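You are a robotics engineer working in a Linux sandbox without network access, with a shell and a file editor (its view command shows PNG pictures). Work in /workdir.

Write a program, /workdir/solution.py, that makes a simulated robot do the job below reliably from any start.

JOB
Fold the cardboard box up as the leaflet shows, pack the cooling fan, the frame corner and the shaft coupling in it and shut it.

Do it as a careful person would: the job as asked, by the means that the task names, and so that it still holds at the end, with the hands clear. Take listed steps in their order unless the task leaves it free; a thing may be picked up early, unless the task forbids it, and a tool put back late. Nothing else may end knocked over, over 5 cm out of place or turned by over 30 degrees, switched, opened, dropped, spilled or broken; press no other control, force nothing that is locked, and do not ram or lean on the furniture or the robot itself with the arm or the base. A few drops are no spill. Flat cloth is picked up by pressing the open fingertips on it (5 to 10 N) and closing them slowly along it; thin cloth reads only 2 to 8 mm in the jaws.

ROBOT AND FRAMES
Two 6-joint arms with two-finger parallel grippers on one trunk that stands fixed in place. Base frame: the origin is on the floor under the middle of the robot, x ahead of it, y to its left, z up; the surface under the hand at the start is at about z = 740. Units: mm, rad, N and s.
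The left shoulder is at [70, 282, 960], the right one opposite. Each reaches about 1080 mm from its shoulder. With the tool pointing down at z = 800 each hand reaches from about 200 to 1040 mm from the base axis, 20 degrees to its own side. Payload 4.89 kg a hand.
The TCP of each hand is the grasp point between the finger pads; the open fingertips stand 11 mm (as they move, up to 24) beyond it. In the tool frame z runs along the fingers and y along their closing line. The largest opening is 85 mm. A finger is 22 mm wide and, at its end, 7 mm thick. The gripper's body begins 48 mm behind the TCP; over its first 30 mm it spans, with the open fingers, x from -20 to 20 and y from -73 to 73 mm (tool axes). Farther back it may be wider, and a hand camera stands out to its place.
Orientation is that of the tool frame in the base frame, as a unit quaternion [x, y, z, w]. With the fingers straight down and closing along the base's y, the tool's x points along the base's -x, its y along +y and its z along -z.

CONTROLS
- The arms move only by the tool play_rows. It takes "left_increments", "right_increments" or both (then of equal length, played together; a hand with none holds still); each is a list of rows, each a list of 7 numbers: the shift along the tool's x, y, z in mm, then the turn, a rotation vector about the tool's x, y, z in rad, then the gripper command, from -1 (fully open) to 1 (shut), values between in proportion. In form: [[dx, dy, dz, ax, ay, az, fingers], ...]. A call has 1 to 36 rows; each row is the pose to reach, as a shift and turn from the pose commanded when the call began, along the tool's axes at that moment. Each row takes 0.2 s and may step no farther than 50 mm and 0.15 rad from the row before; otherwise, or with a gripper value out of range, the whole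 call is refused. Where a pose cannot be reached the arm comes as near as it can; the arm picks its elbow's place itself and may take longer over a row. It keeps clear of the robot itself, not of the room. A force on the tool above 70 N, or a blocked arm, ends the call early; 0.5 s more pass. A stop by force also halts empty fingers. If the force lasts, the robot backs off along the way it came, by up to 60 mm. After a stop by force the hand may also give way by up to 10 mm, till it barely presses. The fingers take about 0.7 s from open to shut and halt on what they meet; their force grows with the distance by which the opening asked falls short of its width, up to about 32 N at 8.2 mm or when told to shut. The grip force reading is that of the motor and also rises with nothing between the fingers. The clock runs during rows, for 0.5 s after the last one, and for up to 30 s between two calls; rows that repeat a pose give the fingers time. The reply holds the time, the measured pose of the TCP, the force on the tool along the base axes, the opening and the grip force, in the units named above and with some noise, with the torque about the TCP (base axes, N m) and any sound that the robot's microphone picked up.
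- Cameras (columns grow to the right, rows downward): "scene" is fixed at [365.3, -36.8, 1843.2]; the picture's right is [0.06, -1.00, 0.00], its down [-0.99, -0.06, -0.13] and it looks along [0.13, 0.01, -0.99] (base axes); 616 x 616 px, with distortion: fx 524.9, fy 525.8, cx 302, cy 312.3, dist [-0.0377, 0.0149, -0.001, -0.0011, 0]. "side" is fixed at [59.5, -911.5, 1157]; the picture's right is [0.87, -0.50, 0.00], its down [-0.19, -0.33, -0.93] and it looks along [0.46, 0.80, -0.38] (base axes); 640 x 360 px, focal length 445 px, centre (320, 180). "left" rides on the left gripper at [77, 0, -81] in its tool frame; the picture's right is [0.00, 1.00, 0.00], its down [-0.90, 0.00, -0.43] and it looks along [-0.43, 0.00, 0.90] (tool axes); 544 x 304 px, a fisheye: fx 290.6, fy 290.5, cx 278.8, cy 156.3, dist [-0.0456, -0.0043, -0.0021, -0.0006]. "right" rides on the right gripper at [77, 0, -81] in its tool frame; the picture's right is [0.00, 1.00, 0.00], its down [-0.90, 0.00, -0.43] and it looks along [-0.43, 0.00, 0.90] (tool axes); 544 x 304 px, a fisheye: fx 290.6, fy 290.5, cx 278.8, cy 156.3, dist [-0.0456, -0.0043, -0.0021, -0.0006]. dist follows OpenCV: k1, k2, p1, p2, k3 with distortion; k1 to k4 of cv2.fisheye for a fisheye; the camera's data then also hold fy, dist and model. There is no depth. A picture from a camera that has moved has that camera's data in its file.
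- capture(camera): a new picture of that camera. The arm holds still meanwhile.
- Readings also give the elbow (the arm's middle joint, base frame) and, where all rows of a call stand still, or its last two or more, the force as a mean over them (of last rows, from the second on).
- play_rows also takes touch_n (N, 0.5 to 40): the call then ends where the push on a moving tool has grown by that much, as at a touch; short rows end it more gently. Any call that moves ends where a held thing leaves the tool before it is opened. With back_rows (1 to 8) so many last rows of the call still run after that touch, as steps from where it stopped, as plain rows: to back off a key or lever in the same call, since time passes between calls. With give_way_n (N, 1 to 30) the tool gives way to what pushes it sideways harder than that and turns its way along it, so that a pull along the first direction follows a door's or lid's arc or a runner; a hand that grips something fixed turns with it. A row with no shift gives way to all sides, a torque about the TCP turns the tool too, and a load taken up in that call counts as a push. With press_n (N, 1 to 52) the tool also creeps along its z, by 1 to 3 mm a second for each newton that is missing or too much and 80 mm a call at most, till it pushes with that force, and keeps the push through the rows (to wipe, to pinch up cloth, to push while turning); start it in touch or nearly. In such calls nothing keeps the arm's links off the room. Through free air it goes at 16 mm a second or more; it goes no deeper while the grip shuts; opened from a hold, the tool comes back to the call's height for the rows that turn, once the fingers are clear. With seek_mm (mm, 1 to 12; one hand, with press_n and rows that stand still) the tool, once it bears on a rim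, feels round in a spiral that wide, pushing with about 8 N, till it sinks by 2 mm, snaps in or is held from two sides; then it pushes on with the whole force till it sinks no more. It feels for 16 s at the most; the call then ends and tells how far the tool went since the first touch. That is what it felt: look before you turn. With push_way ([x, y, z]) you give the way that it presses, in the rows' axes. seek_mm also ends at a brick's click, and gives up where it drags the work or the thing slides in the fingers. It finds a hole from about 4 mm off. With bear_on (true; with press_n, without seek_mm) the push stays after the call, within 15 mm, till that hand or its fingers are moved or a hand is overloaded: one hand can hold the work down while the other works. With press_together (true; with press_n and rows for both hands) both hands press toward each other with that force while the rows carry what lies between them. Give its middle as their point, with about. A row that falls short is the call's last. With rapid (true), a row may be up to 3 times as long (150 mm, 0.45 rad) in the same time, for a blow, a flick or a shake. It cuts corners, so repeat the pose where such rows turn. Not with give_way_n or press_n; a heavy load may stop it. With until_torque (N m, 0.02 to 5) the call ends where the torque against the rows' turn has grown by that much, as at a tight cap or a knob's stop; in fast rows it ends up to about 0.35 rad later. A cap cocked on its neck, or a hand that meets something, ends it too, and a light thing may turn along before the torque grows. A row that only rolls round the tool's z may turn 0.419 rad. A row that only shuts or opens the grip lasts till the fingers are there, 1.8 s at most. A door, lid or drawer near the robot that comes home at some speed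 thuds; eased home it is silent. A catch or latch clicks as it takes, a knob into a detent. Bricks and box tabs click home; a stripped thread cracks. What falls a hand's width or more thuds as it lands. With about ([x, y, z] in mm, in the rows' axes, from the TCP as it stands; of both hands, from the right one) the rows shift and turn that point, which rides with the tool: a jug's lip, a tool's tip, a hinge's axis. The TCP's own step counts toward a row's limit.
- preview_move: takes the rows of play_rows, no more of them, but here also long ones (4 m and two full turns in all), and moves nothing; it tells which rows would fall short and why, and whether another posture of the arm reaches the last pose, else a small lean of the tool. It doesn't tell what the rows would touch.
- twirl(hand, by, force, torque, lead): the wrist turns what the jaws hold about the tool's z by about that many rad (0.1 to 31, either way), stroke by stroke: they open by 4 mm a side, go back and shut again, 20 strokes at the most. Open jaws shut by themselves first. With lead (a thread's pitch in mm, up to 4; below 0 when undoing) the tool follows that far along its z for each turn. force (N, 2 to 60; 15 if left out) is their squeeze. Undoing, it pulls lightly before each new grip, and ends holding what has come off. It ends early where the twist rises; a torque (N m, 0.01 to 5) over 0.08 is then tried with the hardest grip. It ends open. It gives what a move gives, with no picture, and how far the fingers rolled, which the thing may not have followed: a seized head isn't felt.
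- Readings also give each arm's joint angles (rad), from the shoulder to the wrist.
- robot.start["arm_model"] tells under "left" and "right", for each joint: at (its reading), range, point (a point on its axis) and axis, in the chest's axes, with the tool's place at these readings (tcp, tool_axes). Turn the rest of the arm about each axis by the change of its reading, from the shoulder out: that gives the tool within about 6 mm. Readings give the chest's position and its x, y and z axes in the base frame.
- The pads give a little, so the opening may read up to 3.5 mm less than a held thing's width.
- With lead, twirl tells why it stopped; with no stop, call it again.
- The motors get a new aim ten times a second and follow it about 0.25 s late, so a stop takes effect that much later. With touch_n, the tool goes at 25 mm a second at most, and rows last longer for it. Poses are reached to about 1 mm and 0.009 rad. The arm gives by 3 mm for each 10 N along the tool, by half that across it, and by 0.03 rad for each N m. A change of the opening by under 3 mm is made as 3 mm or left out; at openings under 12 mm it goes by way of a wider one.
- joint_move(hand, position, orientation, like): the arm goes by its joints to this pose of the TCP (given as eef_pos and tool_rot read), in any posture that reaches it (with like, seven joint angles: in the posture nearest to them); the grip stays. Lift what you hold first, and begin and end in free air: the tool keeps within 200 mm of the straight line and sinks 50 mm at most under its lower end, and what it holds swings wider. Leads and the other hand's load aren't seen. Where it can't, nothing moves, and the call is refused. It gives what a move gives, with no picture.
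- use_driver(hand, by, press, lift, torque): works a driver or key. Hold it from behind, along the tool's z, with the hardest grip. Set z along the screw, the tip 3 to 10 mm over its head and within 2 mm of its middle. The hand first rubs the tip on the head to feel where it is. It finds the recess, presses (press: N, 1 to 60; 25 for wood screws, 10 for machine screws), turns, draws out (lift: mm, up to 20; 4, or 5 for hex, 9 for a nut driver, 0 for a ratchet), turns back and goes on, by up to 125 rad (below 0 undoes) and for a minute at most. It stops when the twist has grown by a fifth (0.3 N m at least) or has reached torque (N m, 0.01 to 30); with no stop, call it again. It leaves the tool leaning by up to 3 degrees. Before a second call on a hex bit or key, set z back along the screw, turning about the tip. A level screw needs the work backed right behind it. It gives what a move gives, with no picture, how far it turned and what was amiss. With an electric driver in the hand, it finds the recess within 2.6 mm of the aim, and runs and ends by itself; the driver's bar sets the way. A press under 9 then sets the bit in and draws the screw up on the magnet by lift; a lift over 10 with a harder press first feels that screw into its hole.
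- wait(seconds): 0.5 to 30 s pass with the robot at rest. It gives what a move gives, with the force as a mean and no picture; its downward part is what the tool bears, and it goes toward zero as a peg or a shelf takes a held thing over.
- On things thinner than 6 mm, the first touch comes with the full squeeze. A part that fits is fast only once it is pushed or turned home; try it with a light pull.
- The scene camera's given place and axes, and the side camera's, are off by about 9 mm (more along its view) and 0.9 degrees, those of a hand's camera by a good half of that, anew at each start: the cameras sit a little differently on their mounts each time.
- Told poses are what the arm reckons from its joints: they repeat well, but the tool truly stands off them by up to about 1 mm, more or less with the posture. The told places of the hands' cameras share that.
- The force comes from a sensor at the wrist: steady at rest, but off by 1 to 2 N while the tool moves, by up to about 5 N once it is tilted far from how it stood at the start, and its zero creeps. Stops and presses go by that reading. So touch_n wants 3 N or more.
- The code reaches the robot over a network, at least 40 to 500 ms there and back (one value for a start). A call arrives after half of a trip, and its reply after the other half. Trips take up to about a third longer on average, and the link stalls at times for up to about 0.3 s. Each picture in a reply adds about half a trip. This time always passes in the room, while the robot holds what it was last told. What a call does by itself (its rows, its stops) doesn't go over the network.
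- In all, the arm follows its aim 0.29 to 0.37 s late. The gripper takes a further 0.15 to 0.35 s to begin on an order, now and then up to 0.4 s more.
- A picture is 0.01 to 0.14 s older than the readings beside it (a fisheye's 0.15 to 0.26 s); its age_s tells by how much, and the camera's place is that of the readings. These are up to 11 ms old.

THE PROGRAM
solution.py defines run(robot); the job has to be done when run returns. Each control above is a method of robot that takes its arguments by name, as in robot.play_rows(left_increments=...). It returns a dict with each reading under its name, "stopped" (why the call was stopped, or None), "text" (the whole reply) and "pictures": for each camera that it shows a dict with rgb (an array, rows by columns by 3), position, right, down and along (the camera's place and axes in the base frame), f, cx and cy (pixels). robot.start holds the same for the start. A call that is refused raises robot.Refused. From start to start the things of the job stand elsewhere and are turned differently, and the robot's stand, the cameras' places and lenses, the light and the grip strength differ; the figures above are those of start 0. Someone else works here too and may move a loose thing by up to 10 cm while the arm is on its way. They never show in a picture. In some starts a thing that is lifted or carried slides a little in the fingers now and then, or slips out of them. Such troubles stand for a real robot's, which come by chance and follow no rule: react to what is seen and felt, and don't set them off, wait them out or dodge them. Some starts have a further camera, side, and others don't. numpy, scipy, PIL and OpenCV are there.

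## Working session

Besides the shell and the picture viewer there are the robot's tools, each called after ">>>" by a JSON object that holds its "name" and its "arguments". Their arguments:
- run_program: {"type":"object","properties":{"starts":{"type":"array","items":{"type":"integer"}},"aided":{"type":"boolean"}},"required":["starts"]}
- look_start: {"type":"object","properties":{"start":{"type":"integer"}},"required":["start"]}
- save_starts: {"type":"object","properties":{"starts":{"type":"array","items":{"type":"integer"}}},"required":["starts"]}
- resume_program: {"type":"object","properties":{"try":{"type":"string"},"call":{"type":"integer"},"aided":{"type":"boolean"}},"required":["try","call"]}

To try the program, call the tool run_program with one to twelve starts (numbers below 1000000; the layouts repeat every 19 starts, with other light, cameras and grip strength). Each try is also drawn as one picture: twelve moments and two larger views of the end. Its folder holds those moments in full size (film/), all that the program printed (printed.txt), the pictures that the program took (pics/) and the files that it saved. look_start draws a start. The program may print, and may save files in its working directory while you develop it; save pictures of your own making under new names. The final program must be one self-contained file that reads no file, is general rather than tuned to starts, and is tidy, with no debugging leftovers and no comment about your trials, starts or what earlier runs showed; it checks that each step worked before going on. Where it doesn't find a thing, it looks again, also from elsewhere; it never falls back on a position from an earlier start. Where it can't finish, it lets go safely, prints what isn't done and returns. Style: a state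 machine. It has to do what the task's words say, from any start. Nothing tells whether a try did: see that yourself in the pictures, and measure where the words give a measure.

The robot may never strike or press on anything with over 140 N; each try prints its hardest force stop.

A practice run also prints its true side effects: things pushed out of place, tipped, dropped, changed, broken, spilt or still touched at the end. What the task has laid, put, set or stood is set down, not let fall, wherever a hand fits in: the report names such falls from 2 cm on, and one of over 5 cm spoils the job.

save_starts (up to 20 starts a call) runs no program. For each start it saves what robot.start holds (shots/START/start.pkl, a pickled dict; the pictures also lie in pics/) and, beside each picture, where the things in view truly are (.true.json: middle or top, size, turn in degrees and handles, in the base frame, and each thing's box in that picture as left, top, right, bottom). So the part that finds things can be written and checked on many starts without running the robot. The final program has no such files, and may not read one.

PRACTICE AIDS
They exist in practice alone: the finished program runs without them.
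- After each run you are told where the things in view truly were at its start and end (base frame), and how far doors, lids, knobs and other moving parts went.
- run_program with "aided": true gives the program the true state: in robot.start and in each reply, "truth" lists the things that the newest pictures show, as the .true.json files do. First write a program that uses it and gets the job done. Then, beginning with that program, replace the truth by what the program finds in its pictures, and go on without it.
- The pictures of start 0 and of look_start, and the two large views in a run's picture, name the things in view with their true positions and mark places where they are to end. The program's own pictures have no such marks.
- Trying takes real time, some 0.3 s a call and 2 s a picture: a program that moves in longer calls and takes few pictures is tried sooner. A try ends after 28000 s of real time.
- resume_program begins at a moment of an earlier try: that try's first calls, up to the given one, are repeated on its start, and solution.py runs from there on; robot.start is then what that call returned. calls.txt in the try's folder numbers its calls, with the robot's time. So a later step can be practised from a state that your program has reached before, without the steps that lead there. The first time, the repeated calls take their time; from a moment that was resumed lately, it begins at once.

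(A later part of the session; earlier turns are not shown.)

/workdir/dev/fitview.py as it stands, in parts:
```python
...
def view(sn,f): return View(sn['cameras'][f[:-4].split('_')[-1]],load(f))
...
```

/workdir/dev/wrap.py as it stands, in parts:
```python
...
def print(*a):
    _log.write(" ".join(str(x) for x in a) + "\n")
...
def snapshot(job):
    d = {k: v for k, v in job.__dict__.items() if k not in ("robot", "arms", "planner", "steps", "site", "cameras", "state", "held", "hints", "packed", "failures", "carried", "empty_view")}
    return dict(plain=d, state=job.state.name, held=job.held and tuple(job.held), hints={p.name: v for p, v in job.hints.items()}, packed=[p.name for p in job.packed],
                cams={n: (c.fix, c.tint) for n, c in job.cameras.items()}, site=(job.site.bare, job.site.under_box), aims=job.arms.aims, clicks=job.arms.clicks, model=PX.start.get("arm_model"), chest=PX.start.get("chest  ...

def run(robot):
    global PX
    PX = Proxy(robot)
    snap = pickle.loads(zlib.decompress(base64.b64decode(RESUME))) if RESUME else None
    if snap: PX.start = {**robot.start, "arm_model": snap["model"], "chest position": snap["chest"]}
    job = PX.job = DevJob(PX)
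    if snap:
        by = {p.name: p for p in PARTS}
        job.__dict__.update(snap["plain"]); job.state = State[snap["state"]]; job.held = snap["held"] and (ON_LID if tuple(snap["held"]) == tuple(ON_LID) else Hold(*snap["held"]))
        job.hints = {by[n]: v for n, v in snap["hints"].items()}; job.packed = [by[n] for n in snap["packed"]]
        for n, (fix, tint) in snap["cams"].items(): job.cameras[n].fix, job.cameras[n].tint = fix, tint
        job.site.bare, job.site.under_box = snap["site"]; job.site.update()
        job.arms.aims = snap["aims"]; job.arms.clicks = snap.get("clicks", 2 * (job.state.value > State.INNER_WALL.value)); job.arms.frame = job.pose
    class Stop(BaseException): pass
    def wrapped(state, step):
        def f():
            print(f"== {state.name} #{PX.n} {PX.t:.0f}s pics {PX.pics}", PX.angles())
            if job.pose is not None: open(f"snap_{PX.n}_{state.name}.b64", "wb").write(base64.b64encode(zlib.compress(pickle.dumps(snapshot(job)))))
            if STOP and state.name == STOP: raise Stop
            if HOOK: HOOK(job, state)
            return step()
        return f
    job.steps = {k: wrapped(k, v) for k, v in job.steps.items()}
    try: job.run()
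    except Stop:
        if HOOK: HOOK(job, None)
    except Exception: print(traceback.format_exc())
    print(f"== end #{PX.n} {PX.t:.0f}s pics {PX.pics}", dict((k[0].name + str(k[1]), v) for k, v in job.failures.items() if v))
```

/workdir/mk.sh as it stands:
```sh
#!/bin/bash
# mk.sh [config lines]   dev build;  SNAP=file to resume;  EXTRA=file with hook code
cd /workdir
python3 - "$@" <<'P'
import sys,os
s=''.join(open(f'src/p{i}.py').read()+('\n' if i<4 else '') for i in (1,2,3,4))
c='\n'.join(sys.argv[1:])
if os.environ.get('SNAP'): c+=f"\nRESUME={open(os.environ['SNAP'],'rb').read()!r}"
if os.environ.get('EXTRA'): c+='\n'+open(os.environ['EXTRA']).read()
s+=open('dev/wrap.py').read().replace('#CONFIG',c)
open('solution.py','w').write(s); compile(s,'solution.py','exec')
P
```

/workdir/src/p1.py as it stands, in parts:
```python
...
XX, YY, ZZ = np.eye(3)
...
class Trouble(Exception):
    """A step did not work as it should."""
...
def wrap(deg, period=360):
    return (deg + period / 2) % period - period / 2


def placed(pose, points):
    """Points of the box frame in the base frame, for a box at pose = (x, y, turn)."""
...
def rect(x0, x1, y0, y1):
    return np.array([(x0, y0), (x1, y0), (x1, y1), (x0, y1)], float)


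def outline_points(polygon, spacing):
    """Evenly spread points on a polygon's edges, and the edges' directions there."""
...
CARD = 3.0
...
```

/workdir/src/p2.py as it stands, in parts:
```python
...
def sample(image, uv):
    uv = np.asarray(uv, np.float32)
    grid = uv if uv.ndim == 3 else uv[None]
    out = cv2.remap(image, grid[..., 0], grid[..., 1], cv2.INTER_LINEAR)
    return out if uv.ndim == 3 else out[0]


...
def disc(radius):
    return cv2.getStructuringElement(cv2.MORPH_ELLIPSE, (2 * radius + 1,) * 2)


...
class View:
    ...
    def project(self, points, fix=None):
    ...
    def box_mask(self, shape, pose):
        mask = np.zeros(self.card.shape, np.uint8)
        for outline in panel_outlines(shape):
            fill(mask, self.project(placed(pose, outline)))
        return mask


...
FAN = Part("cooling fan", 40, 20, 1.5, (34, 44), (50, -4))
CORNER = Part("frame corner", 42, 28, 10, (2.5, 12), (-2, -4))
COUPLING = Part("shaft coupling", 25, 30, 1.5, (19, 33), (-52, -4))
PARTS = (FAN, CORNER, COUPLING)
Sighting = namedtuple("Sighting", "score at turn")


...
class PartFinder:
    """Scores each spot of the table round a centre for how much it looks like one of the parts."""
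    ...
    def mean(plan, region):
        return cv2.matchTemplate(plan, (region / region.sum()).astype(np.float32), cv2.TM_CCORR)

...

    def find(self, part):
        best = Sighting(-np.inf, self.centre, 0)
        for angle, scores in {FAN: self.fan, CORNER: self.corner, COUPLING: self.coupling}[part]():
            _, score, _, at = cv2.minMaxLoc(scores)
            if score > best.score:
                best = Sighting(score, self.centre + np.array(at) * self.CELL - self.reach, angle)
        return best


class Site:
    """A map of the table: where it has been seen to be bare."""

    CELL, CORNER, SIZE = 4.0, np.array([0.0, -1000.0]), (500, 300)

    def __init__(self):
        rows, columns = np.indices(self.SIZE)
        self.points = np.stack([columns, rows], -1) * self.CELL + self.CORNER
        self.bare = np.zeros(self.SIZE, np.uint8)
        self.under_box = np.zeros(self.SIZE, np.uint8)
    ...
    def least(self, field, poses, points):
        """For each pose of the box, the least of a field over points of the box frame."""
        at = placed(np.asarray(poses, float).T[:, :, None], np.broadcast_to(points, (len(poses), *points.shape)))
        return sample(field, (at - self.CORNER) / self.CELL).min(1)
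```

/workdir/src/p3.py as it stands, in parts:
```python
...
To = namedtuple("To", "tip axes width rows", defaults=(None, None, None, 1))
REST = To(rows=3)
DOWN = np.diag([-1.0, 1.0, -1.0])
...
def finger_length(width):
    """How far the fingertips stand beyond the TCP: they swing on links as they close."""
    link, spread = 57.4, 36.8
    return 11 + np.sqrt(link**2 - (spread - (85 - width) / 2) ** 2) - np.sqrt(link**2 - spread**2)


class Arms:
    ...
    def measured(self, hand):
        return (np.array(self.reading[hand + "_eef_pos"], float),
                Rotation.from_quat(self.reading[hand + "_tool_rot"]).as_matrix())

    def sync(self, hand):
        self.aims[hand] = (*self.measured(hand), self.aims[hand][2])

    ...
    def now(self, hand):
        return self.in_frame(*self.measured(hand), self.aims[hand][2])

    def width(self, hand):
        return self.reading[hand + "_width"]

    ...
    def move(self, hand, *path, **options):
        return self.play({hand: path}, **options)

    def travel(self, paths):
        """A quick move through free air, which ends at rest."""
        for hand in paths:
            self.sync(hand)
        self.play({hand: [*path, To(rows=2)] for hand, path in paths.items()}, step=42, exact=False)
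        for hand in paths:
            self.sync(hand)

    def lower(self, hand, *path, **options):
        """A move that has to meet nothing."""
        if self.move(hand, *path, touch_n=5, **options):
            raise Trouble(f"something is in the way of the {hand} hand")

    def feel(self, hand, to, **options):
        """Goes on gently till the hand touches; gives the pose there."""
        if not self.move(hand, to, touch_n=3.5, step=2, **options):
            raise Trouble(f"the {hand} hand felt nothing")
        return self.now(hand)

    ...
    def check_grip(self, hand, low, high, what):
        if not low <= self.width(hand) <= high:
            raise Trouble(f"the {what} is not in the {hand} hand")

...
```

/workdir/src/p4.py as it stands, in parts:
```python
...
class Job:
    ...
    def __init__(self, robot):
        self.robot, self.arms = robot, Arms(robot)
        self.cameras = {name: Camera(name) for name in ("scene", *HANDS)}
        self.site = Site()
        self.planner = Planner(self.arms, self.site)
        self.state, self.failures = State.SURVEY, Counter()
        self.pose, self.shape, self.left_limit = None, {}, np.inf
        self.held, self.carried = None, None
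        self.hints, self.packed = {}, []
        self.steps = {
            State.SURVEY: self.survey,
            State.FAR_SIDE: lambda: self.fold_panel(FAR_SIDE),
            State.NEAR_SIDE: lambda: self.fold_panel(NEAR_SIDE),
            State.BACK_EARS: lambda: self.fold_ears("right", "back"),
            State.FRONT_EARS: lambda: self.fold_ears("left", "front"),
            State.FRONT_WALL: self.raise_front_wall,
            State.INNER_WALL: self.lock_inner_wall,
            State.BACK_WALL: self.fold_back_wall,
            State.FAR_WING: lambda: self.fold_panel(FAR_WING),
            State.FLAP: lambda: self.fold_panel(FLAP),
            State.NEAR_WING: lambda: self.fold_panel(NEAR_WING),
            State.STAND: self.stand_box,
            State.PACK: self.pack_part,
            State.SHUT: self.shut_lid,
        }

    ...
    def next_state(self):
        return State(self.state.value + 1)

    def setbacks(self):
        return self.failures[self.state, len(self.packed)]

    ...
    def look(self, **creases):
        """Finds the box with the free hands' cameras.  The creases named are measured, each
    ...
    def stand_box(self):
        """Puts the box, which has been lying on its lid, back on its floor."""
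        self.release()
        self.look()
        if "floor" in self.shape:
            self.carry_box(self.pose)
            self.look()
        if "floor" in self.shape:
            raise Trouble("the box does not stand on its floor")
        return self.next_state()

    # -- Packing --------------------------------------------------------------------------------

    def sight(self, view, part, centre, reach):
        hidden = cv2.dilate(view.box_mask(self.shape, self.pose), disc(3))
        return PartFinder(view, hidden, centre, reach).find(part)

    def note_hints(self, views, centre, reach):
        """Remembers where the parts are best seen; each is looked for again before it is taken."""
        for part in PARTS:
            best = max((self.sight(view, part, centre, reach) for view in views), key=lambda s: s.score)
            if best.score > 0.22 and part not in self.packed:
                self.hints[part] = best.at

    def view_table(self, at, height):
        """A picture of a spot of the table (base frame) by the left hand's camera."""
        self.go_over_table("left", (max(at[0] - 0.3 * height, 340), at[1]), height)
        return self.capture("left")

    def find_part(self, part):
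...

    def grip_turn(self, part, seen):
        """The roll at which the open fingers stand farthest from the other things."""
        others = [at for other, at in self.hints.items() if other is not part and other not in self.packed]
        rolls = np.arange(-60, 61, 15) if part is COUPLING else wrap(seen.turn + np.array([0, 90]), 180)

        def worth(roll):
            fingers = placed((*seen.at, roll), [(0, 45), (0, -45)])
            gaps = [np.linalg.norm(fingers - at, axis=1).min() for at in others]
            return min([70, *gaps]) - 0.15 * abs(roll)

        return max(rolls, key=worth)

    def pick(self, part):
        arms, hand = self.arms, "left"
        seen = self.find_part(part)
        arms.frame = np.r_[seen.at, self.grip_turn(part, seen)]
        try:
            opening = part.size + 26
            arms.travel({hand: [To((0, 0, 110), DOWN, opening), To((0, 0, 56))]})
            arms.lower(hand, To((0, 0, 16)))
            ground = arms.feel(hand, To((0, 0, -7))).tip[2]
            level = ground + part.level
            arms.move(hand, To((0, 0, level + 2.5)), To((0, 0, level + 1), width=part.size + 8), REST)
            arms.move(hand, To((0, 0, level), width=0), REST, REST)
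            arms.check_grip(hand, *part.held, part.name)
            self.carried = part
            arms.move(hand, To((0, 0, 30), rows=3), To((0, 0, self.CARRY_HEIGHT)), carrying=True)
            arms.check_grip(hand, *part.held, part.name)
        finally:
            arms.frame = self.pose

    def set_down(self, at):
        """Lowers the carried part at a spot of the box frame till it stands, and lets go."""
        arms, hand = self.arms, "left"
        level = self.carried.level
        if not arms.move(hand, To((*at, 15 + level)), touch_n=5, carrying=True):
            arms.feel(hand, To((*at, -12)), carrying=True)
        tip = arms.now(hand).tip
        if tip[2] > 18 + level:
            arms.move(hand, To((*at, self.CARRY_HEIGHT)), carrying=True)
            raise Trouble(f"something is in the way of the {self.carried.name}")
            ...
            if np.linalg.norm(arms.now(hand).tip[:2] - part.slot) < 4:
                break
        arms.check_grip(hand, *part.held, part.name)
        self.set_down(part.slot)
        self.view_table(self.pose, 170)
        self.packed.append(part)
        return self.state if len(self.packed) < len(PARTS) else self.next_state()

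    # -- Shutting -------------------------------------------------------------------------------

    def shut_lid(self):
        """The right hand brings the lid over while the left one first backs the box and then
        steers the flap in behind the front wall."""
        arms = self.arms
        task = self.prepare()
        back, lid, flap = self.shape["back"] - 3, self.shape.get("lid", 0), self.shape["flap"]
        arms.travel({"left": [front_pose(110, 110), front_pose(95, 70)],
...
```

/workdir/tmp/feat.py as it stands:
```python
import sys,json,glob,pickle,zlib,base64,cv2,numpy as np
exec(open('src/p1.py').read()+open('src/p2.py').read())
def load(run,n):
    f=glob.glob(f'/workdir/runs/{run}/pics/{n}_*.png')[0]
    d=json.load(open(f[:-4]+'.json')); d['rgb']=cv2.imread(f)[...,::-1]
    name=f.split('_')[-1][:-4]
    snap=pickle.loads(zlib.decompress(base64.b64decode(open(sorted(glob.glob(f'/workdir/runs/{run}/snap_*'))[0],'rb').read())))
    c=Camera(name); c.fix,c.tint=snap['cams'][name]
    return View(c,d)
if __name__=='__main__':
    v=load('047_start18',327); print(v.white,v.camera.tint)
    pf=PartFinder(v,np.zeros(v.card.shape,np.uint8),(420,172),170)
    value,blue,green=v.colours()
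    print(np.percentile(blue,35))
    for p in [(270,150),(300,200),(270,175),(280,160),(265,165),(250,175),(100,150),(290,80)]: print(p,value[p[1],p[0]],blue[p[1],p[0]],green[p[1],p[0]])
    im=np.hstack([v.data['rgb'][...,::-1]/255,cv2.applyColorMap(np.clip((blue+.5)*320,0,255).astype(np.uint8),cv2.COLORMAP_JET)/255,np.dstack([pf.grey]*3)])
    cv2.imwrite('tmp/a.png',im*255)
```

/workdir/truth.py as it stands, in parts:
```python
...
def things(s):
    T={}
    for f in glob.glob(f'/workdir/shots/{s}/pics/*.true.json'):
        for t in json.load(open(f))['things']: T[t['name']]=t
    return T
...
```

```bash
cd /workdir && cat > tmp/inbox.py <<'E'
import sys; sys.path.insert(0,'tmp')
from feat import *
import re,os
def cases(runs):
    for d in runs:
        run=d.split('/')[1]
        sn=sorted(glob.glob(d+'/snap_*_PACK.b64'),key=lambda f:int(f.split('_')[-2]))
        if not sn: continue
        snap=pickle.loads(zlib.decompress(base64.b64decode(open(sn[-1],'rb').read()))); pose=snap['plain']['pose']
        for f in sorted(glob.glob(d+'/pics/*_left.json'),key=lambda f:int(os.path.basename(f).split('_')[0])):
            j=json.load(open(f)); p=np.array(j['position'])
            if abs(p[2]-740-262)<4 and abs(p[1]-pose[1])<8: yield run,load(run,os.path.basename(f).split('_')[0]),pose
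if __name__=='__main__':
    ims=[]
    for run,v,pose in cases(sorted(glob.glob('runs/047_start*'))):
        x,y=np.meshgrid(np.arange(-110,110.),np.arange(-95,95.))
        uv=v.project(placed(pose,np.dstack([x,y,0*x+3])))
        im=sample(v.rgb,uv)
        g=cv2.GaussianBlur(np.log(im.mean(2)+.1),(0,0),1.2)
        e=np.hypot(cv2.Sobel(g,-1,1,0),cv2.Sobel(g,-1,0,1))/8
        ims.append(np.vstack([im[...,::-1]*240,np.dstack([np.clip(e/0.04,0,1)*255]*3)]))
    ims=ims[:3]+ims[4::2]
    cv2.imwrite('tmp/a.png',np.hstack(ims[:7]).clip(0,255).astype(np.uint8))
E
python3 tmp/inbox.py
```

```text
(no output)
```

View /workdir/tmp/a.png

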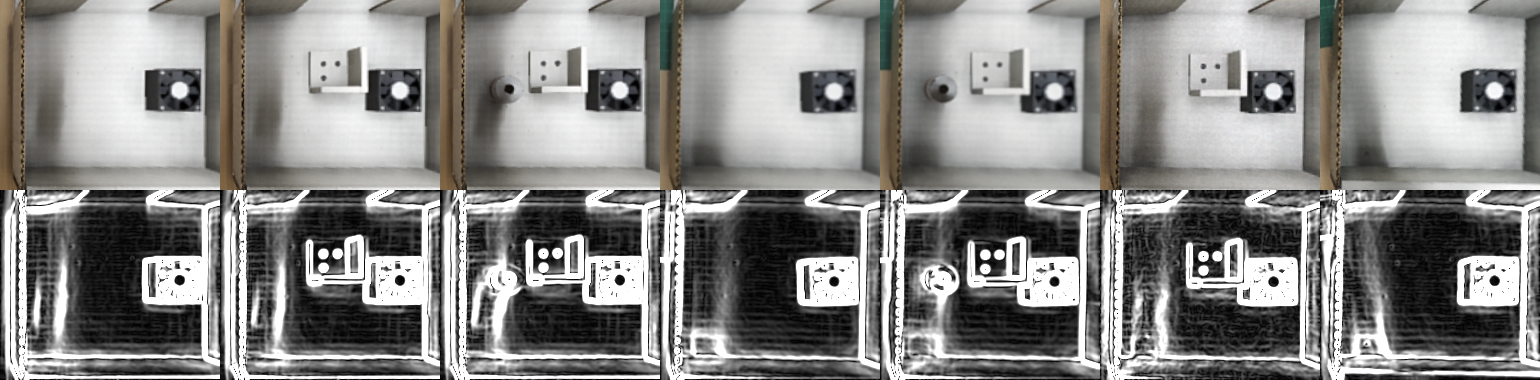

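```bash
cd /workdir && python3 - <<'E'
def sub(f,a,b):
    s=open(f).read(); assert s.count(a)==1,(f,a,s.count(a)); open(f,'w').write(s.replace(a,b))
sub('src/p2.py','''    def find(self, part):
''','''    def stray(self, others):
        """The likeliest part lying on its side: a blob of a part's size and colours, away from the
        other parts.  The turn is that of its longer side."""
        plan = self.plan(np.maximum(self.grey, self.red), -4, 12)[self.HALF:-self.HALF, self.HALF:-self.HALF]
        blobs = cv2.morphologyEx((plan > 0.5).astype(np.uint8), cv2.MORPH_OPEN, disc(3))
        best = Sighting(0, self.centre, 0)
        for contour in cv2.findContours(blobs, cv2.RETR_EXTERNAL, cv2.CHAIN_APPROX_SIMPLE)[0]:
            middle, sides, angle = cv2.minAreaRect(contour)
            at = self.centre + np.array(middle) * self.CELL - self.reach
            fits = 14 < min(sides) * self.CELL and 22 < max(sides) * self.CELL < 62
            score = 1 - 0.5 * np.linalg.norm(at - self.centre) / self.reach
            if fits and score > best.score and all(np.linalg.norm(at - other) > 25 for other in others):
                best = Sighting(score, at, wrap(angle + 90 * (sides[1] > sides[0]), 180))
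        return best

    def find(self, part):
''')
sub('src/p2.py','''class Site:
''','''class Contents:
    """Where the box's plain floor shows the fine detail of things lying on it."""

    X, Y = np.meshgrid(np.arange(-110.0, 111), np.arange(-90.0, 91))

    def __init__(self, view, pose):
        floor = sample(view.rgb.mean(2), view.project(placed(pose, np.dstack([self.X, self.Y, 0 * self.X + CARD]))))
        fine, coarse = (cv2.GaussianBlur(np.log(floor + 0.2), (0, 0), sigma) for sigma in (1.3, 3))
        self.detail = (abs(fine - coarse) > 0.045) & (abs(self.X - 5) < 79) & (abs(self.Y - 4) < 62)

    def within(self, at, half_x, half_y):
        return (self.detail & (abs(self.X - at[0]) < half_x) & (abs(self.Y - at[1]) < half_y)).sum()

    def holds(self, at):
        return self.within((at[0] + 6, at[1]), 22, 34) > 40

    def gained(self, earlier):
        return (self.detail & (cv2.dilate(earlier.detail.astype(np.uint8), disc(6)) == 0)).sum() > 60

    def free_slot(self, part):
        """The spot nearest to the part's own slot where it and the fingers have room."""
        spots = [(x, part.slot[1]) for x in range(-56, 57, 2)]
        return min(spots, key=lambda at: self.within(at, part.size / 2 + 3, part.size / 2 + 16) + abs(at[0] - part.slot[0]))


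class Site:
''')
E
cat > tmp/inbox2.py <<'E'
import sys; sys.path.insert(0,'tmp')
from inbox import *
ims=[];prev=None
for run,v,pose in cases(sorted(glob.glob('runs/04[5-9]_start*'))):
    c=Contents(v,pose)
    print(run,[c.within((p.slot[0]+6,p.slot[1]),22,34) for p in PARTS],c.detail.sum(),[c.free_slot(p)[0] for p in PARTS],prev and (c.detail & (cv2.dilate(prev.detail.astype(np.uint8), disc(6)) == 0)).sum()); prev=c
    ims.append(c.detail*255)
while len(ims)%7: ims.append(ims[0]*0)
cv2.imwrite('tmp/a.png',np.vstack([np.hstack(ims[i:i+7]) for i in range(0,len(ims),7)]).astype(np.uint8))
E
python3 tmp/inbox2.py
```

```text
045_start9 [np.int64(1528), np.int64(16), np.int64(0)] 2162 [2, -2, -52] None
045_start9 [np.int64(1677), np.int64(586), np.int64(4)] 2990 [-50, -50, -52] 592
045_start9 [np.int64(1676), np.int64(610), np.int64(338)] 3375 [-14, -14, -40] 337
046_start9 [np.int64(1542), np.int64(0), np.int64(0)] 2100 [4, -2, -52] 0
046_start9 [np.int64(1662), np.int64(522), np.int64(4)] 3157 [-48, -50, -52] 851
046_start9 [np.int64(1618), np.int64(614), np.int64(369)] 3595 [-56, -48, -56] 364
047_start0 [np.int64(1530), np.int64(0), np.int64(0)] 1989 [6, -2, -52] 0
047_start0 [np.int64(1698), np.int64(740), np.int64(14)] 3425 [-48, -50, -52] 1153
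047_start0 [np.int64(1717), np.int64(754), np.int64(487)] 3934 [-56, -56, -56] 463
047_start18 [np.int64(1472), np.int64(0), np.int64(0)] 1913 [6, -2, -52] 0
047_start2 [np.int64(1507), np.int64(32), np.int64(0)] 2137 [2, -2, -52] 0
047_start2 [np.int64(1647), np.int64(505), np.int64(0)] 2966 [-46, -48, -52] 623
047_start2 [np.int64(1644), np.int64(565), np.int64(435)] 3468 [-14, -14, -22] 435
047_start3 [np.int64(1595), np.int64(37), np.int64(0)] 2288 [2, -2, -52] 0
047_start3 [np.int64(1693), np.int64(720), np.int64(3)] 3388 [-48, -50, -52] 909
047_start3 [np.int64(1728), np.int64(830), np.int64(469)] 4022 [-56, -56, -56] 468
047_start6 [np.int64(1595), np.int64(4), np.int64(0)] 2248 [2, -2, -52] 13
047_start6 [np.int64(1692), np.int64(783), np.int64(16)] 3556 [-50, -50, -52] 1087
047_start6 [np.int64(1717), np.int64(796), np.int64(623)] 4246 [-12, -50, -26] 602
```

```bash
cd /workdir && python3 - <<'E'
def sub(f,a,b):
    s=open(f).read(); assert s.count(a)==1,(f,a,s.count(a)); open(f,'w').write(s.replace(a,b))
def between(f,a,b,new):
    s=open(f).read(); i=s.index(a); j=s.index(b,i); open(f,'w').write(s[:i]+new+s[j:])
between('src/p2.py','    def stray(self, others):','    def find(self, part):','''    def stray(self, possible):
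        """A part lying in any way: the nearest blob of a part's size and colours at a possible spot."""
        plan = self.plan(np.maximum(self.grey, self.red), -4, 12)[self.HALF:-self.HALF, self.HALF:-self.HALF]
        blobs = cv2.morphologyEx((plan > 0.5).astype(np.uint8), cv2.MORPH_OPEN, disc(3))
        best = Sighting(0, self.centre, 0)
        for contour in cv2.findContours(blobs, cv2.RETR_EXTERNAL, cv2.CHAIN_APPROX_SIMPLE)[0]:
            middle, sides, angle = cv2.minAreaRect(contour)
            at = self.centre + np.array(middle) * self.CELL - self.reach
            score = 1 - 0.35 * np.linalg.norm(at - self.centre) / self.reach
            if 14 < min(sides) * self.CELL and 20 < max(sides) * self.CELL < 62 and score > best.score and possible(at):
                best = Sighting(score, at, wrap(angle, 90))
        return best

''')
between('src/p2.py','    def within(self, at, half_x, half_y):','class Site:','''    def gained(self, earlier):
        return (self.detail & (cv2.dilate(earlier.detail.astype(np.uint8), disc(5)) == 0)).sum() > 130

    def free_slot(self, part):
        """The spot nearest to the part's own slot where it and the fingers have room."""
        def cost(x):
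            taken = (abs(self.X - x) < part.size / 2 + 3) & (abs(self.Y - part.slot[1]) < part.size / 2 + 16)
            return (self.detail & taken).sum() + abs(x - part.slot[0])

        return min(range(-56, 57, 2), key=cost), part.slot[1]


''')
sub('src/p2.py','''PARTS = (FAN, CORNER, COUPLING)
''','''PARTS = (FAN, CORNER, COUPLING)
FALLEN = {"size": 44, "level": 8, "held": (2.5, 47)}
''')
between('src/p4.py','''    def sight(self, view, part, centre, reach):''','    def note_hints(','''    def other_parts(self, part):
        return [at for other, at in self.hints.items() if other.name != part.name and other not in self.packed]

    def sight(self, view, part, centre, reach):
        def possible(at):
            was_clear = self.site.least(self.site.room, [(*at, 0)], np.zeros((1, 2)))[0] > -5
            return ((was_clear or np.linalg.norm(at - self.dropped[part]) < 110)
                    and all(np.linalg.norm(at - other) > 25 for other in self.other_parts(part)))

        finder = PartFinder(view, cv2.dilate(view.box_mask(self.shape, self.pose), disc(3)), centre, reach)
        return finder.stray(possible) if part in self.dropped else finder.find(part)

''')
between('src/p4.py','''    def grip_turn(self, part, seen):''','    # -- Shutting','''    def grip_turn(self, part, seen):
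        """The roll at which the open fingers stand farthest from the other things."""
        others = np.vstack([placed(self.pose, outline_points(rect(-85, 85, -70, 70), 15)[0]), *self.other_parts(part)])
        rolls = np.arange(-60, 61, 15) if part is COUPLING else wrap(seen.turn + np.array([0, 90]), 180)

        def worth(roll):
            fingers = placed((*seen.at, roll), [(0, 45), (0, -45)])
            return min(70, np.linalg.norm(fingers[:, None] - others, axis=2).min()) - 0.15 * abs(roll)

        return max(rolls, key=worth)

    def pick(self, part):
        arms, hand = self.arms, "left"
        seen = self.find_part(part)
        part = part._replace(**FALLEN) if part in self.dropped else part
        arms.frame = np.r_[seen.at, self.grip_turn(part, seen)]
        try:
            arms.travel({hand: [To((0, 0, 110), DOWN, part.size + 26), To((0, 0, 60))]})
            arms.lower(hand, To((0, 0, 16)))
            level = arms.feel(hand, To((0, 0, -7))).tip[2] + part.level
            arms.move(hand, To((0, 0, level + 2.5)), To((0, 0, level + 1), width=part.size + 8), REST)
            arms.move(hand, To((0, 0, level), width=0), REST, REST)
            arms.check_grip(hand, *part.held, part.name)
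            self.carried = part
            arms.move(hand, To((0, 0, 30), rows=3), To((0, 0, self.CARRY_HEIGHT + part.level)), carrying=True)
            arms.check_grip(hand, *part.held, part.name)
        finally:
            arms.frame = self.pose

    def set_down(self, at):
        """Lowers the carried part at a spot till it stands, and lets go."""
        arms, hand, part = self.arms, "left", self.carried
        if not arms.move(hand, To((*at, 15 + part.level)), touch_n=5, carrying=True):
            arms.feel(hand, To((*at, -12)), carrying=True)
        arms.check_grip(hand, *part.held, part.name)
        tip = arms.now(hand).tip
        if tip[2] > 19 + part.level:
            raise Trouble(f"something is in the way of the {part.name}")
        opening = arms.width(hand) + 14
        rise = finger_length(0) - finger_length(opening)
        arms.move(hand, To(tip + ZZ * (0.5 + rise), width=opening), REST, REST)
        self.carried = None
        arms.move(hand, To((*at, 50), rows=3), To((*at, 110)))

    def put_down(self):
        """Sets a part that is still in the hand back where it was taken from, or notes where it fell."""
        if self.carried:
            arms, part, height = self.arms, self.next_part(), self.CARRY_HEIGHT + self.carried.level
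            arms.frame = np.r_[self.hints[part], 0]
            try:
                arms.sync("left")
                arms.move("left", REST)
                if arms.width("left") > 2:
                    arms.move("left", To((*arms.now("left").tip[:2], height)), To((0, 0, height)), carrying=True)
                    self.set_down((0, 0))
            finally:
                if self.carried:
                    self.dropped.setdefault(part, self.hints[part])
                    self.hints[part] = arms.measured("left")[0][:2]
                arms.frame, self.carried = self.pose, None

    def next_part(self):
        return next(part for part in PARTS if part not in self.packed)

    def look_inside(self):
        return Contents(self.view_table(self.pose, 170), self.pose)

    def box_has_gained(self):
        contents = self.look_inside()
        gained = contents.gained(self.contents)
        self.contents = contents if gained else self.contents
        return gained

    def pack_part(self):
        arms, hand, part = self.arms, "left", self.next_part()
        if not (self.setbacks() and self.box_has_gained()):
            slot = self.contents.free_slot(part)
            self.pick(part)
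            for _ in range(3):
                arms.move(hand, To((*slot, self.CARRY_HEIGHT + self.carried.level), DOWN), REST, carrying=True, step=25)
                self.look()
                if np.linalg.norm(arms.now(hand).tip[:2] - slot) < 4:
                    break
            arms.check_grip(hand, *self.carried.held, part.name)
            self.set_down(slot)
            if not self.box_has_gained():
                raise Trouble(f"the {part.name} is not seen in the box")
        self.packed.append(part)
        return self.state if len(self.packed) < len(PARTS) else self.next_state()

''')
sub('src/p4.py','''            raise Trouble("the box does not stand on its floor")
''','''            raise Trouble("the box does not stand on its floor")
        self.contents = self.look_inside()
''')
sub('src/p4.py','''        self.hints, self.packed = {}, []
''','''        self.hints, self.dropped, self.packed, self.contents = {}, {}, [], None
''')
sub('dev/wrap.py','''"carried", "empty_view")}''','''"carried", "dropped", "contents")}''')
sub('dev/wrap.py','''    return dict(plain=d, ''','''    return dict(plain=d, detail=job.contents and job.contents.detail, dropped={p.name: v for p, v in job.dropped.items()}, ''')
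sub('dev/wrap.py','''        for n, (fix, tint) in''','''        job.dropped = {by[n]: v for n, v in snap.get("dropped", {}).items()}
        job.contents = Contents.__new__(Contents); job.contents.detail = snap.get("detail") if snap.get("detail") is not None else Contents.X > 999
        for n, (fix, tint) in''')
E
./mk.sh "VERBOSE=2"
```

```text
(no output)
```

>>> {"name": "run_program", "arguments": {"starts": [1,2,4,5,8,12,13,14,15,16,17,18], "aided": true}}

```text
start 1: the program ran to its end; ended at 778 s after 321 calls; force stops 0; side effects: none; picture: runs/048_start1/film.png
truly, at the start (base frame, mm): cardboard box middle [445.0, -116.0, 741.0], turned -160.0 degrees; cooling fan middle [613.0, 142.0, 758.0], turned -131.0 degrees; cardboard box inside top [446.0, -117.0, 743.0], turned -160.0 degrees; frame corner middle [554.0, 204.0, 762.0], turned -145.0 degrees; shaft coupling middle [496.0, 266.0, 763.0], turned -137.0 degrees; cardboard box left lid wing middle [626.0, -280.0, 741.0], turned to 0.0 degrees (shut 90.0, open 0.0); cardboard box leaflet middle [807.0, -177.0, 873.0], turned -74.0 degrees; cardboard box left back ear middle [599.0, -174.0, 741.0], turned to 0.0 degrees (shut 90.0, open 0.0); cardboard box lid middle [518.0, -316.0, 741.0], turned to 0.0 degrees (shut 90.0, open 0.0); cardboard box lid flap middle [552.0, -409.0, 741.0], turned to 0.0 degrees (shut 90.0, open 0.0); cardboard box back wall middle [483.0, -218.0, 741.0], turned to -0.0 degrees (shut 90.0, open 0.0); cardboard box left side middle [562.0, -73.0, 741.0], turned to 0.0 degrees (shut 90.0, open 0.0); spares board middle [554.0, 204.0, 744.0], turned -137.0 degrees; cardboard box right lid wing middle [413.0, -358.0, 741.0], turned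 to 0.0 degrees (shut 90.0, open 0.0); cardboard box right back ear middle [366.0, -259.0, 741.0], turned to 0.0 degrees (shut 90.0, open 0.0); cardboard box left front ear middle [525.0, 28.0, 741.0], turned to -0.0 degrees (shut 90.0, open 0.0)
truly, at the end (base frame, mm): cardboard box middle [567.0, -237.0, 741.0], turned 179.0 degrees; cooling fan middle [618.0, -244.0, 753.0], turned -93.0 degrees; cardboard box inside top [567.0, -239.0, 743.0], turned 179.0 degrees; frame corner middle [567.0, -261.0, 757.0], turned -93.0 degrees; shaft coupling middle [515.0, -241.0, 758.0], turned -138.0 degrees; cardboard box wall top middle [569.0, -159.0, 797.0], turned to 90.2 degrees (shut 90.0, open 0.0); cardboard box lid middle [567.0, -244.0, 798.0], turned to 91.5 degrees (shut 90.0, open 0.0); cardboard box lid flap middle [569.0, -167.0, 776.0], turned to 88.1 degrees (shut 90.0, open 0.0); cardboard box right front ear middle [501.0, -158.0, 769.0], turned to 89.6 degrees (shut 90.0, open 0.0); cardboard box front wall middle [569.0, -155.0, 769.0], turned to 89.5 degrees (shut 90.0, open 0.0); cardboard box inner wall middle [569.0, -162.0, 769.0], turned to 89.0 degrees (shut 90.0, open 0.0); cardboard box right lid wing middle [476.0, -239.0, 776.0], turned to 92.0 degrees (shut 90.0, open 0.0); cardboard box left front ear middle [636.0, -160.0, 769.0], turned to 89.6 degrees (shut 90.0, open 0.0); cardboard box right side middle [471.0, -235.0, 769.0], turned to 89.3 degrees (shut 90.0, open 0.0); cardboard box left lid wing middle [658.0, -242.0, 776.0], turned to 92.2 degrees (shut 90.0, open 0.0); cardboard box left side middle [664.0, -239.0, 769.0], turned to 89.4 degrees (shut 90.0, open 0.0)
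truly, parts that move: cardboard box left lid wing turns from 90 (shut) to 0 (open) degrees: 0 at the start, 0 to 93.5 on the way, 92.2 at the end; cardboard box left back ear turns from 90 (shut) to 0 (open) degrees: 0 at the start, -56.8 to 156.6 on the way, 89.5 at the end; cardboard box lid turns from 90 (shut) to 0 (open) degrees: 0 at the start, -89.7 to 91.5 on the way, 91.5 at the end; cardboard box lid flap turns from 90 (shut) to 0 (open) degrees: 0 at the start, 0 to 104.7 on the way, 88.1 at the end; cardboard box back wall turns from 90 (shut) to 0 (open) degrees: -0 at the start, -0.2 to 90.5 on the way, 87.6 at the end; cardboard box left side turns from 90 (shut) to 0 (open) degrees: 0 at the start, 0 to 152.5 on the way, 89.4 at the end; cardboard box right lid wing turns from 90 (shut) to 0 (open) degrees: 0 at the start, 0 to 93.3 on the way, 92 at the end; cardboard box right back ear turns from 90 (shut) to 0 (open) degrees: 0 at the start, -49.1 to 156.1 on the way, 89.5 at the end

start 2: the program ran to its end; ended at 666 s after 268 calls; force stops 0; side effects: none; picture: runs/048_start2/film.png
truly, at the start (base frame, mm): cardboard box middle [429.0, -149.0, 741.0], turned -154.0 degrees; cooling fan middle [625.0, 177.0, 758.0], turned -108.0 degrees; cardboard box inside top [430.0, -151.0, 743.0], turned -154.0 degrees; frame corner middle [547.0, 212.0, 762.0], turned -122.0 degrees; shaft coupling middle [470.0, 247.0, 763.0], turned -114.0 degrees; cardboard box left lid wing middle [627.0, -293.0, 741.0], turned to 0.0 degrees (shut 90.0, open 0.0); cardboard box left back ear middle [588.0, -190.0, 741.0], turned to 0.0 degrees (shut 90.0, open 0.0); cardboard box leaflet middle [846.0, -54.0, 873.0], turned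 -102.0 degrees; cardboard box lid middle [524.0, -340.0, 741.0], turned to 0.0 degrees (shut 90.0, open 0.0); spares board middle [547.0, 212.0, 744.0], turned -114.0 degrees; cardboard box left side middle [540.0, -94.0, 741.0], turned to 0.0 degrees (shut 90.0, open 0.0); cardboard box back wall middle [478.0, -247.0, 741.0], turned to -0.0 degrees (shut 90.0, open 0.0); cardboard box lid flap middle [568.0, -429.0, 741.0], turned to 0.0 degrees (shut 90.0, open 0.0); cardboard box right lid wing middle [424.0, -394.0, 741.0], turned to 0.0 degrees (shut 90.0, open 0.0); cardboard box left front ear middle [492.0, 2.0, 741.0], turned to -0.0 degrees (shut 90.0, open 0.0); cardboard box right back ear middle [366.0, -301.0, 741.0], turned to 0.0 degrees (shut 90.0, open 0.0)
truly, at the end (base frame, mm): cardboard box middle [562.0, -244.0, 741.0], turned 179.0 degrees; cooling fan middle [614.0, -248.0, 753.0], turned -93.0 degrees; cardboard box inside top [562.0, -246.0, 743.0], turned 179.0 degrees; frame corner middle [562.0, -266.0, 757.0], turned -92.0 degrees; shaft coupling middle [508.0, -247.0, 758.0], turned -116.0 degrees; cardboard box wall top middle [563.0, -166.0, 796.0], turned to 93.1 degrees (shut 90.0, open 0.0); cardboard box lid middle [562.0, -251.0, 797.0], turned to 91.7 degrees (shut 90.0, open 0.0); cardboard box lid flap middle [563.0, -174.0, 775.0], turned to 88.0 degrees (shut 90.0, open 0.0); cardboard box right front ear middle [496.0, -165.0, 769.0], turned to 89.6 degrees (shut 90.0, open 0.0); cardboard box front wall middle [563.0, -162.0, 769.0], turned to 89.5 degrees (shut 90.0, open 0.0); cardboard box inner wall middle [563.0, -169.0, 769.0], turned to 86.2 degrees (shut 90.0, open 0.0); cardboard box right lid wing middle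 [471.0, -247.0, 776.0], turned to 92.4 degrees (shut 90.0, open 0.0); cardboard box right side middle [466.0, -243.0, 769.0], turned to 89.6 degrees (shut 90.0, open 0.0); cardboard box left front ear middle [630.0, -167.0, 769.0], turned to 89.6 degrees (shut 90.0, open 0.0); cardboard box left lid wing middle [653.0, -249.0, 776.0], turned to 92.6 degrees (shut 90.0, open 0.0); cardboard box left side middle [659.0, -245.0, 769.0], turned to 89.7 degrees (shut 90.0, open 0.0)
truly, parts that move: cardboard box left lid wing turns from 90 (shut) to 0 (open) degrees: 0 at the start, 0 to 93.7 on the way, 92.6 at the end; cardboard box left back ear turns from 90 (shut) to 0 (open) degrees: 0 at the start, -57.6 to 156.3 on the way, 89.5 at the end; cardboard box lid turns from 90 (shut) to 0 (open) degrees: 0 at the start, -1.4 to 91.7 on the way, 91.7 at the end; cardboard box left side turns from 90 (shut) to 0 (open) degrees: 0 at the start, 0 to 152.9 on the way, 89.7 at the end; cardboard box back wall turns from 90 (shut) to 0 (open) degrees: -0 at the start, -0 to 90.5 on the way, 87.7 at the end; cardboard box lid flap turns from 90 (shut) to 0 (open) degrees: 0 at the start, 0 to 104.4 on the way, 88 at the end; cardboard box right lid wing turns from 90 (shut) to 0 (open) degrees: 0 at the start, 0 to 93.5 on the way, 92.4 at the end; cardboard box left front ear turns from 90 (shut) to 0 (open) degrees: -0 at the start, -57.6 to 156.8 on the way, 89.6 at the end

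start 4: the program ran to its end; ended at 773 s after 303 calls; force stops 0; side effects: none; picture: runs/048_start4/film.png
truly, at the start (base frame, mm): cardboard box middle [482.0, -260.0, 741.0], turned 160.0 degrees; cooling fan middle [554.0, 134.0, 758.0], turned 171.0 degrees; cardboard box inside top [482.0, -261.0, 743.0], turned 160.0 degrees; frame corner middle [575.0, 216.0, 762.0], turned 157.0 degrees; shaft coupling middle [597.0, 299.0, 763.0], turned 165.0 degrees; cardboard box left side middle [599.0, -303.0, 741.0], turned to -0.0 degrees (shut 90.0, open 0.0); cardboard box left front ear middle [636.0, -202.0, 741.0], turned to -0.0 degrees (shut 90.0, open 0.0); cardboard box front wall middle [521.0, -157.0, 741.0], turned to -0.0 degrees (shut 90.0, open 0.0); spares board middle [575.0, 216.0, 744.0], turned 165.0 degrees; cardboard box wall top middle [531.0, -128.0, 741.0], turned to -0.0 degrees (shut 90.0, open 0.0); cardboard box inner wall middle [542.0, -100.0, 741.0], turned to 0.0 degrees (shut 90.0, open 0.0); cardboard box left back ear middle [561.0, -404.0, 741.0], turned to 0.0 degrees (shut 90.0, open 0.0); cardboard box back wall middle [444.0, -362.0, 741.0], turned to -0.0 degrees (shut 90.0, open 0.0); cardboard box right side middle [366.0, -216.0, 741.0], turned to -0.0 degrees (shut 90.0, open 0.0); cardboard box right front ear middle [404.0, -116.0, 741.0], turned to -0.0 degrees (shut 90.0, open 0.0); cardboard box leaflet middle [891.0, -212.0, 873.0], turned -101.0 degrees
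truly, at the end (base frame, mm): cardboard box middle [566.0, -250.0, 741.0], turned 179.0 degrees; cooling fan middle [621.0, -255.0, 753.0], turned 90.0 degrees; cardboard box inside top [566.0, -251.0, 743.0], turned 179.0 degrees; frame corner middle [568.0, -236.0, 757.0], turned 89.0 degrees; shaft coupling middle [516.0, -255.0, 758.0], turned 165.0 degrees; cardboard box wall top middle [567.0, -171.0, 797.0], turned to 89.2 degrees (shut 90.0, open 0.0); cardboard box lid middle [566.0, -257.0, 797.0], turned to 91.7 degrees (shut 90.0, open 0.0); cardboard box lid flap middle [567.0, -179.0, 775.0], turned to 88.0 degrees (shut 90.0, open 0.0); cardboard box right front ear middle [499.0, -171.0, 769.0], turned to 89.6 degrees (shut 90.0, open 0.0); cardboard box inner wall middle [567.0, -175.0, 770.0], turned to 90.0 degrees (shut 90.0, open 0.0); cardboard box front wall middle [567.0, -168.0, 769.0], turned to 89.5 degrees (shut 90.0, open 0.0); cardboard box right lid wing middle [475.0, -252.0, 776.0], turned to 91.9 degrees (shut 90.0, open 0.0); cardboard box right side middle [469.0, -249.0, 769.0], turned to 89.2 degrees (shut 90.0, open 0.0); cardboard box left front ear middle [634.0, -172.0, 769.0], turned to 89.6 degrees (shut 90.0, open 0.0); cardboard box left lid wing middle [657.0, -254.0, 776.0], turned to 92.7 degrees (shut 90.0, open 0.0); cardboard box left side middle [663.0, -251.0, 769.0], turned to 89.5 degrees (shut 90.0, open 0.0)
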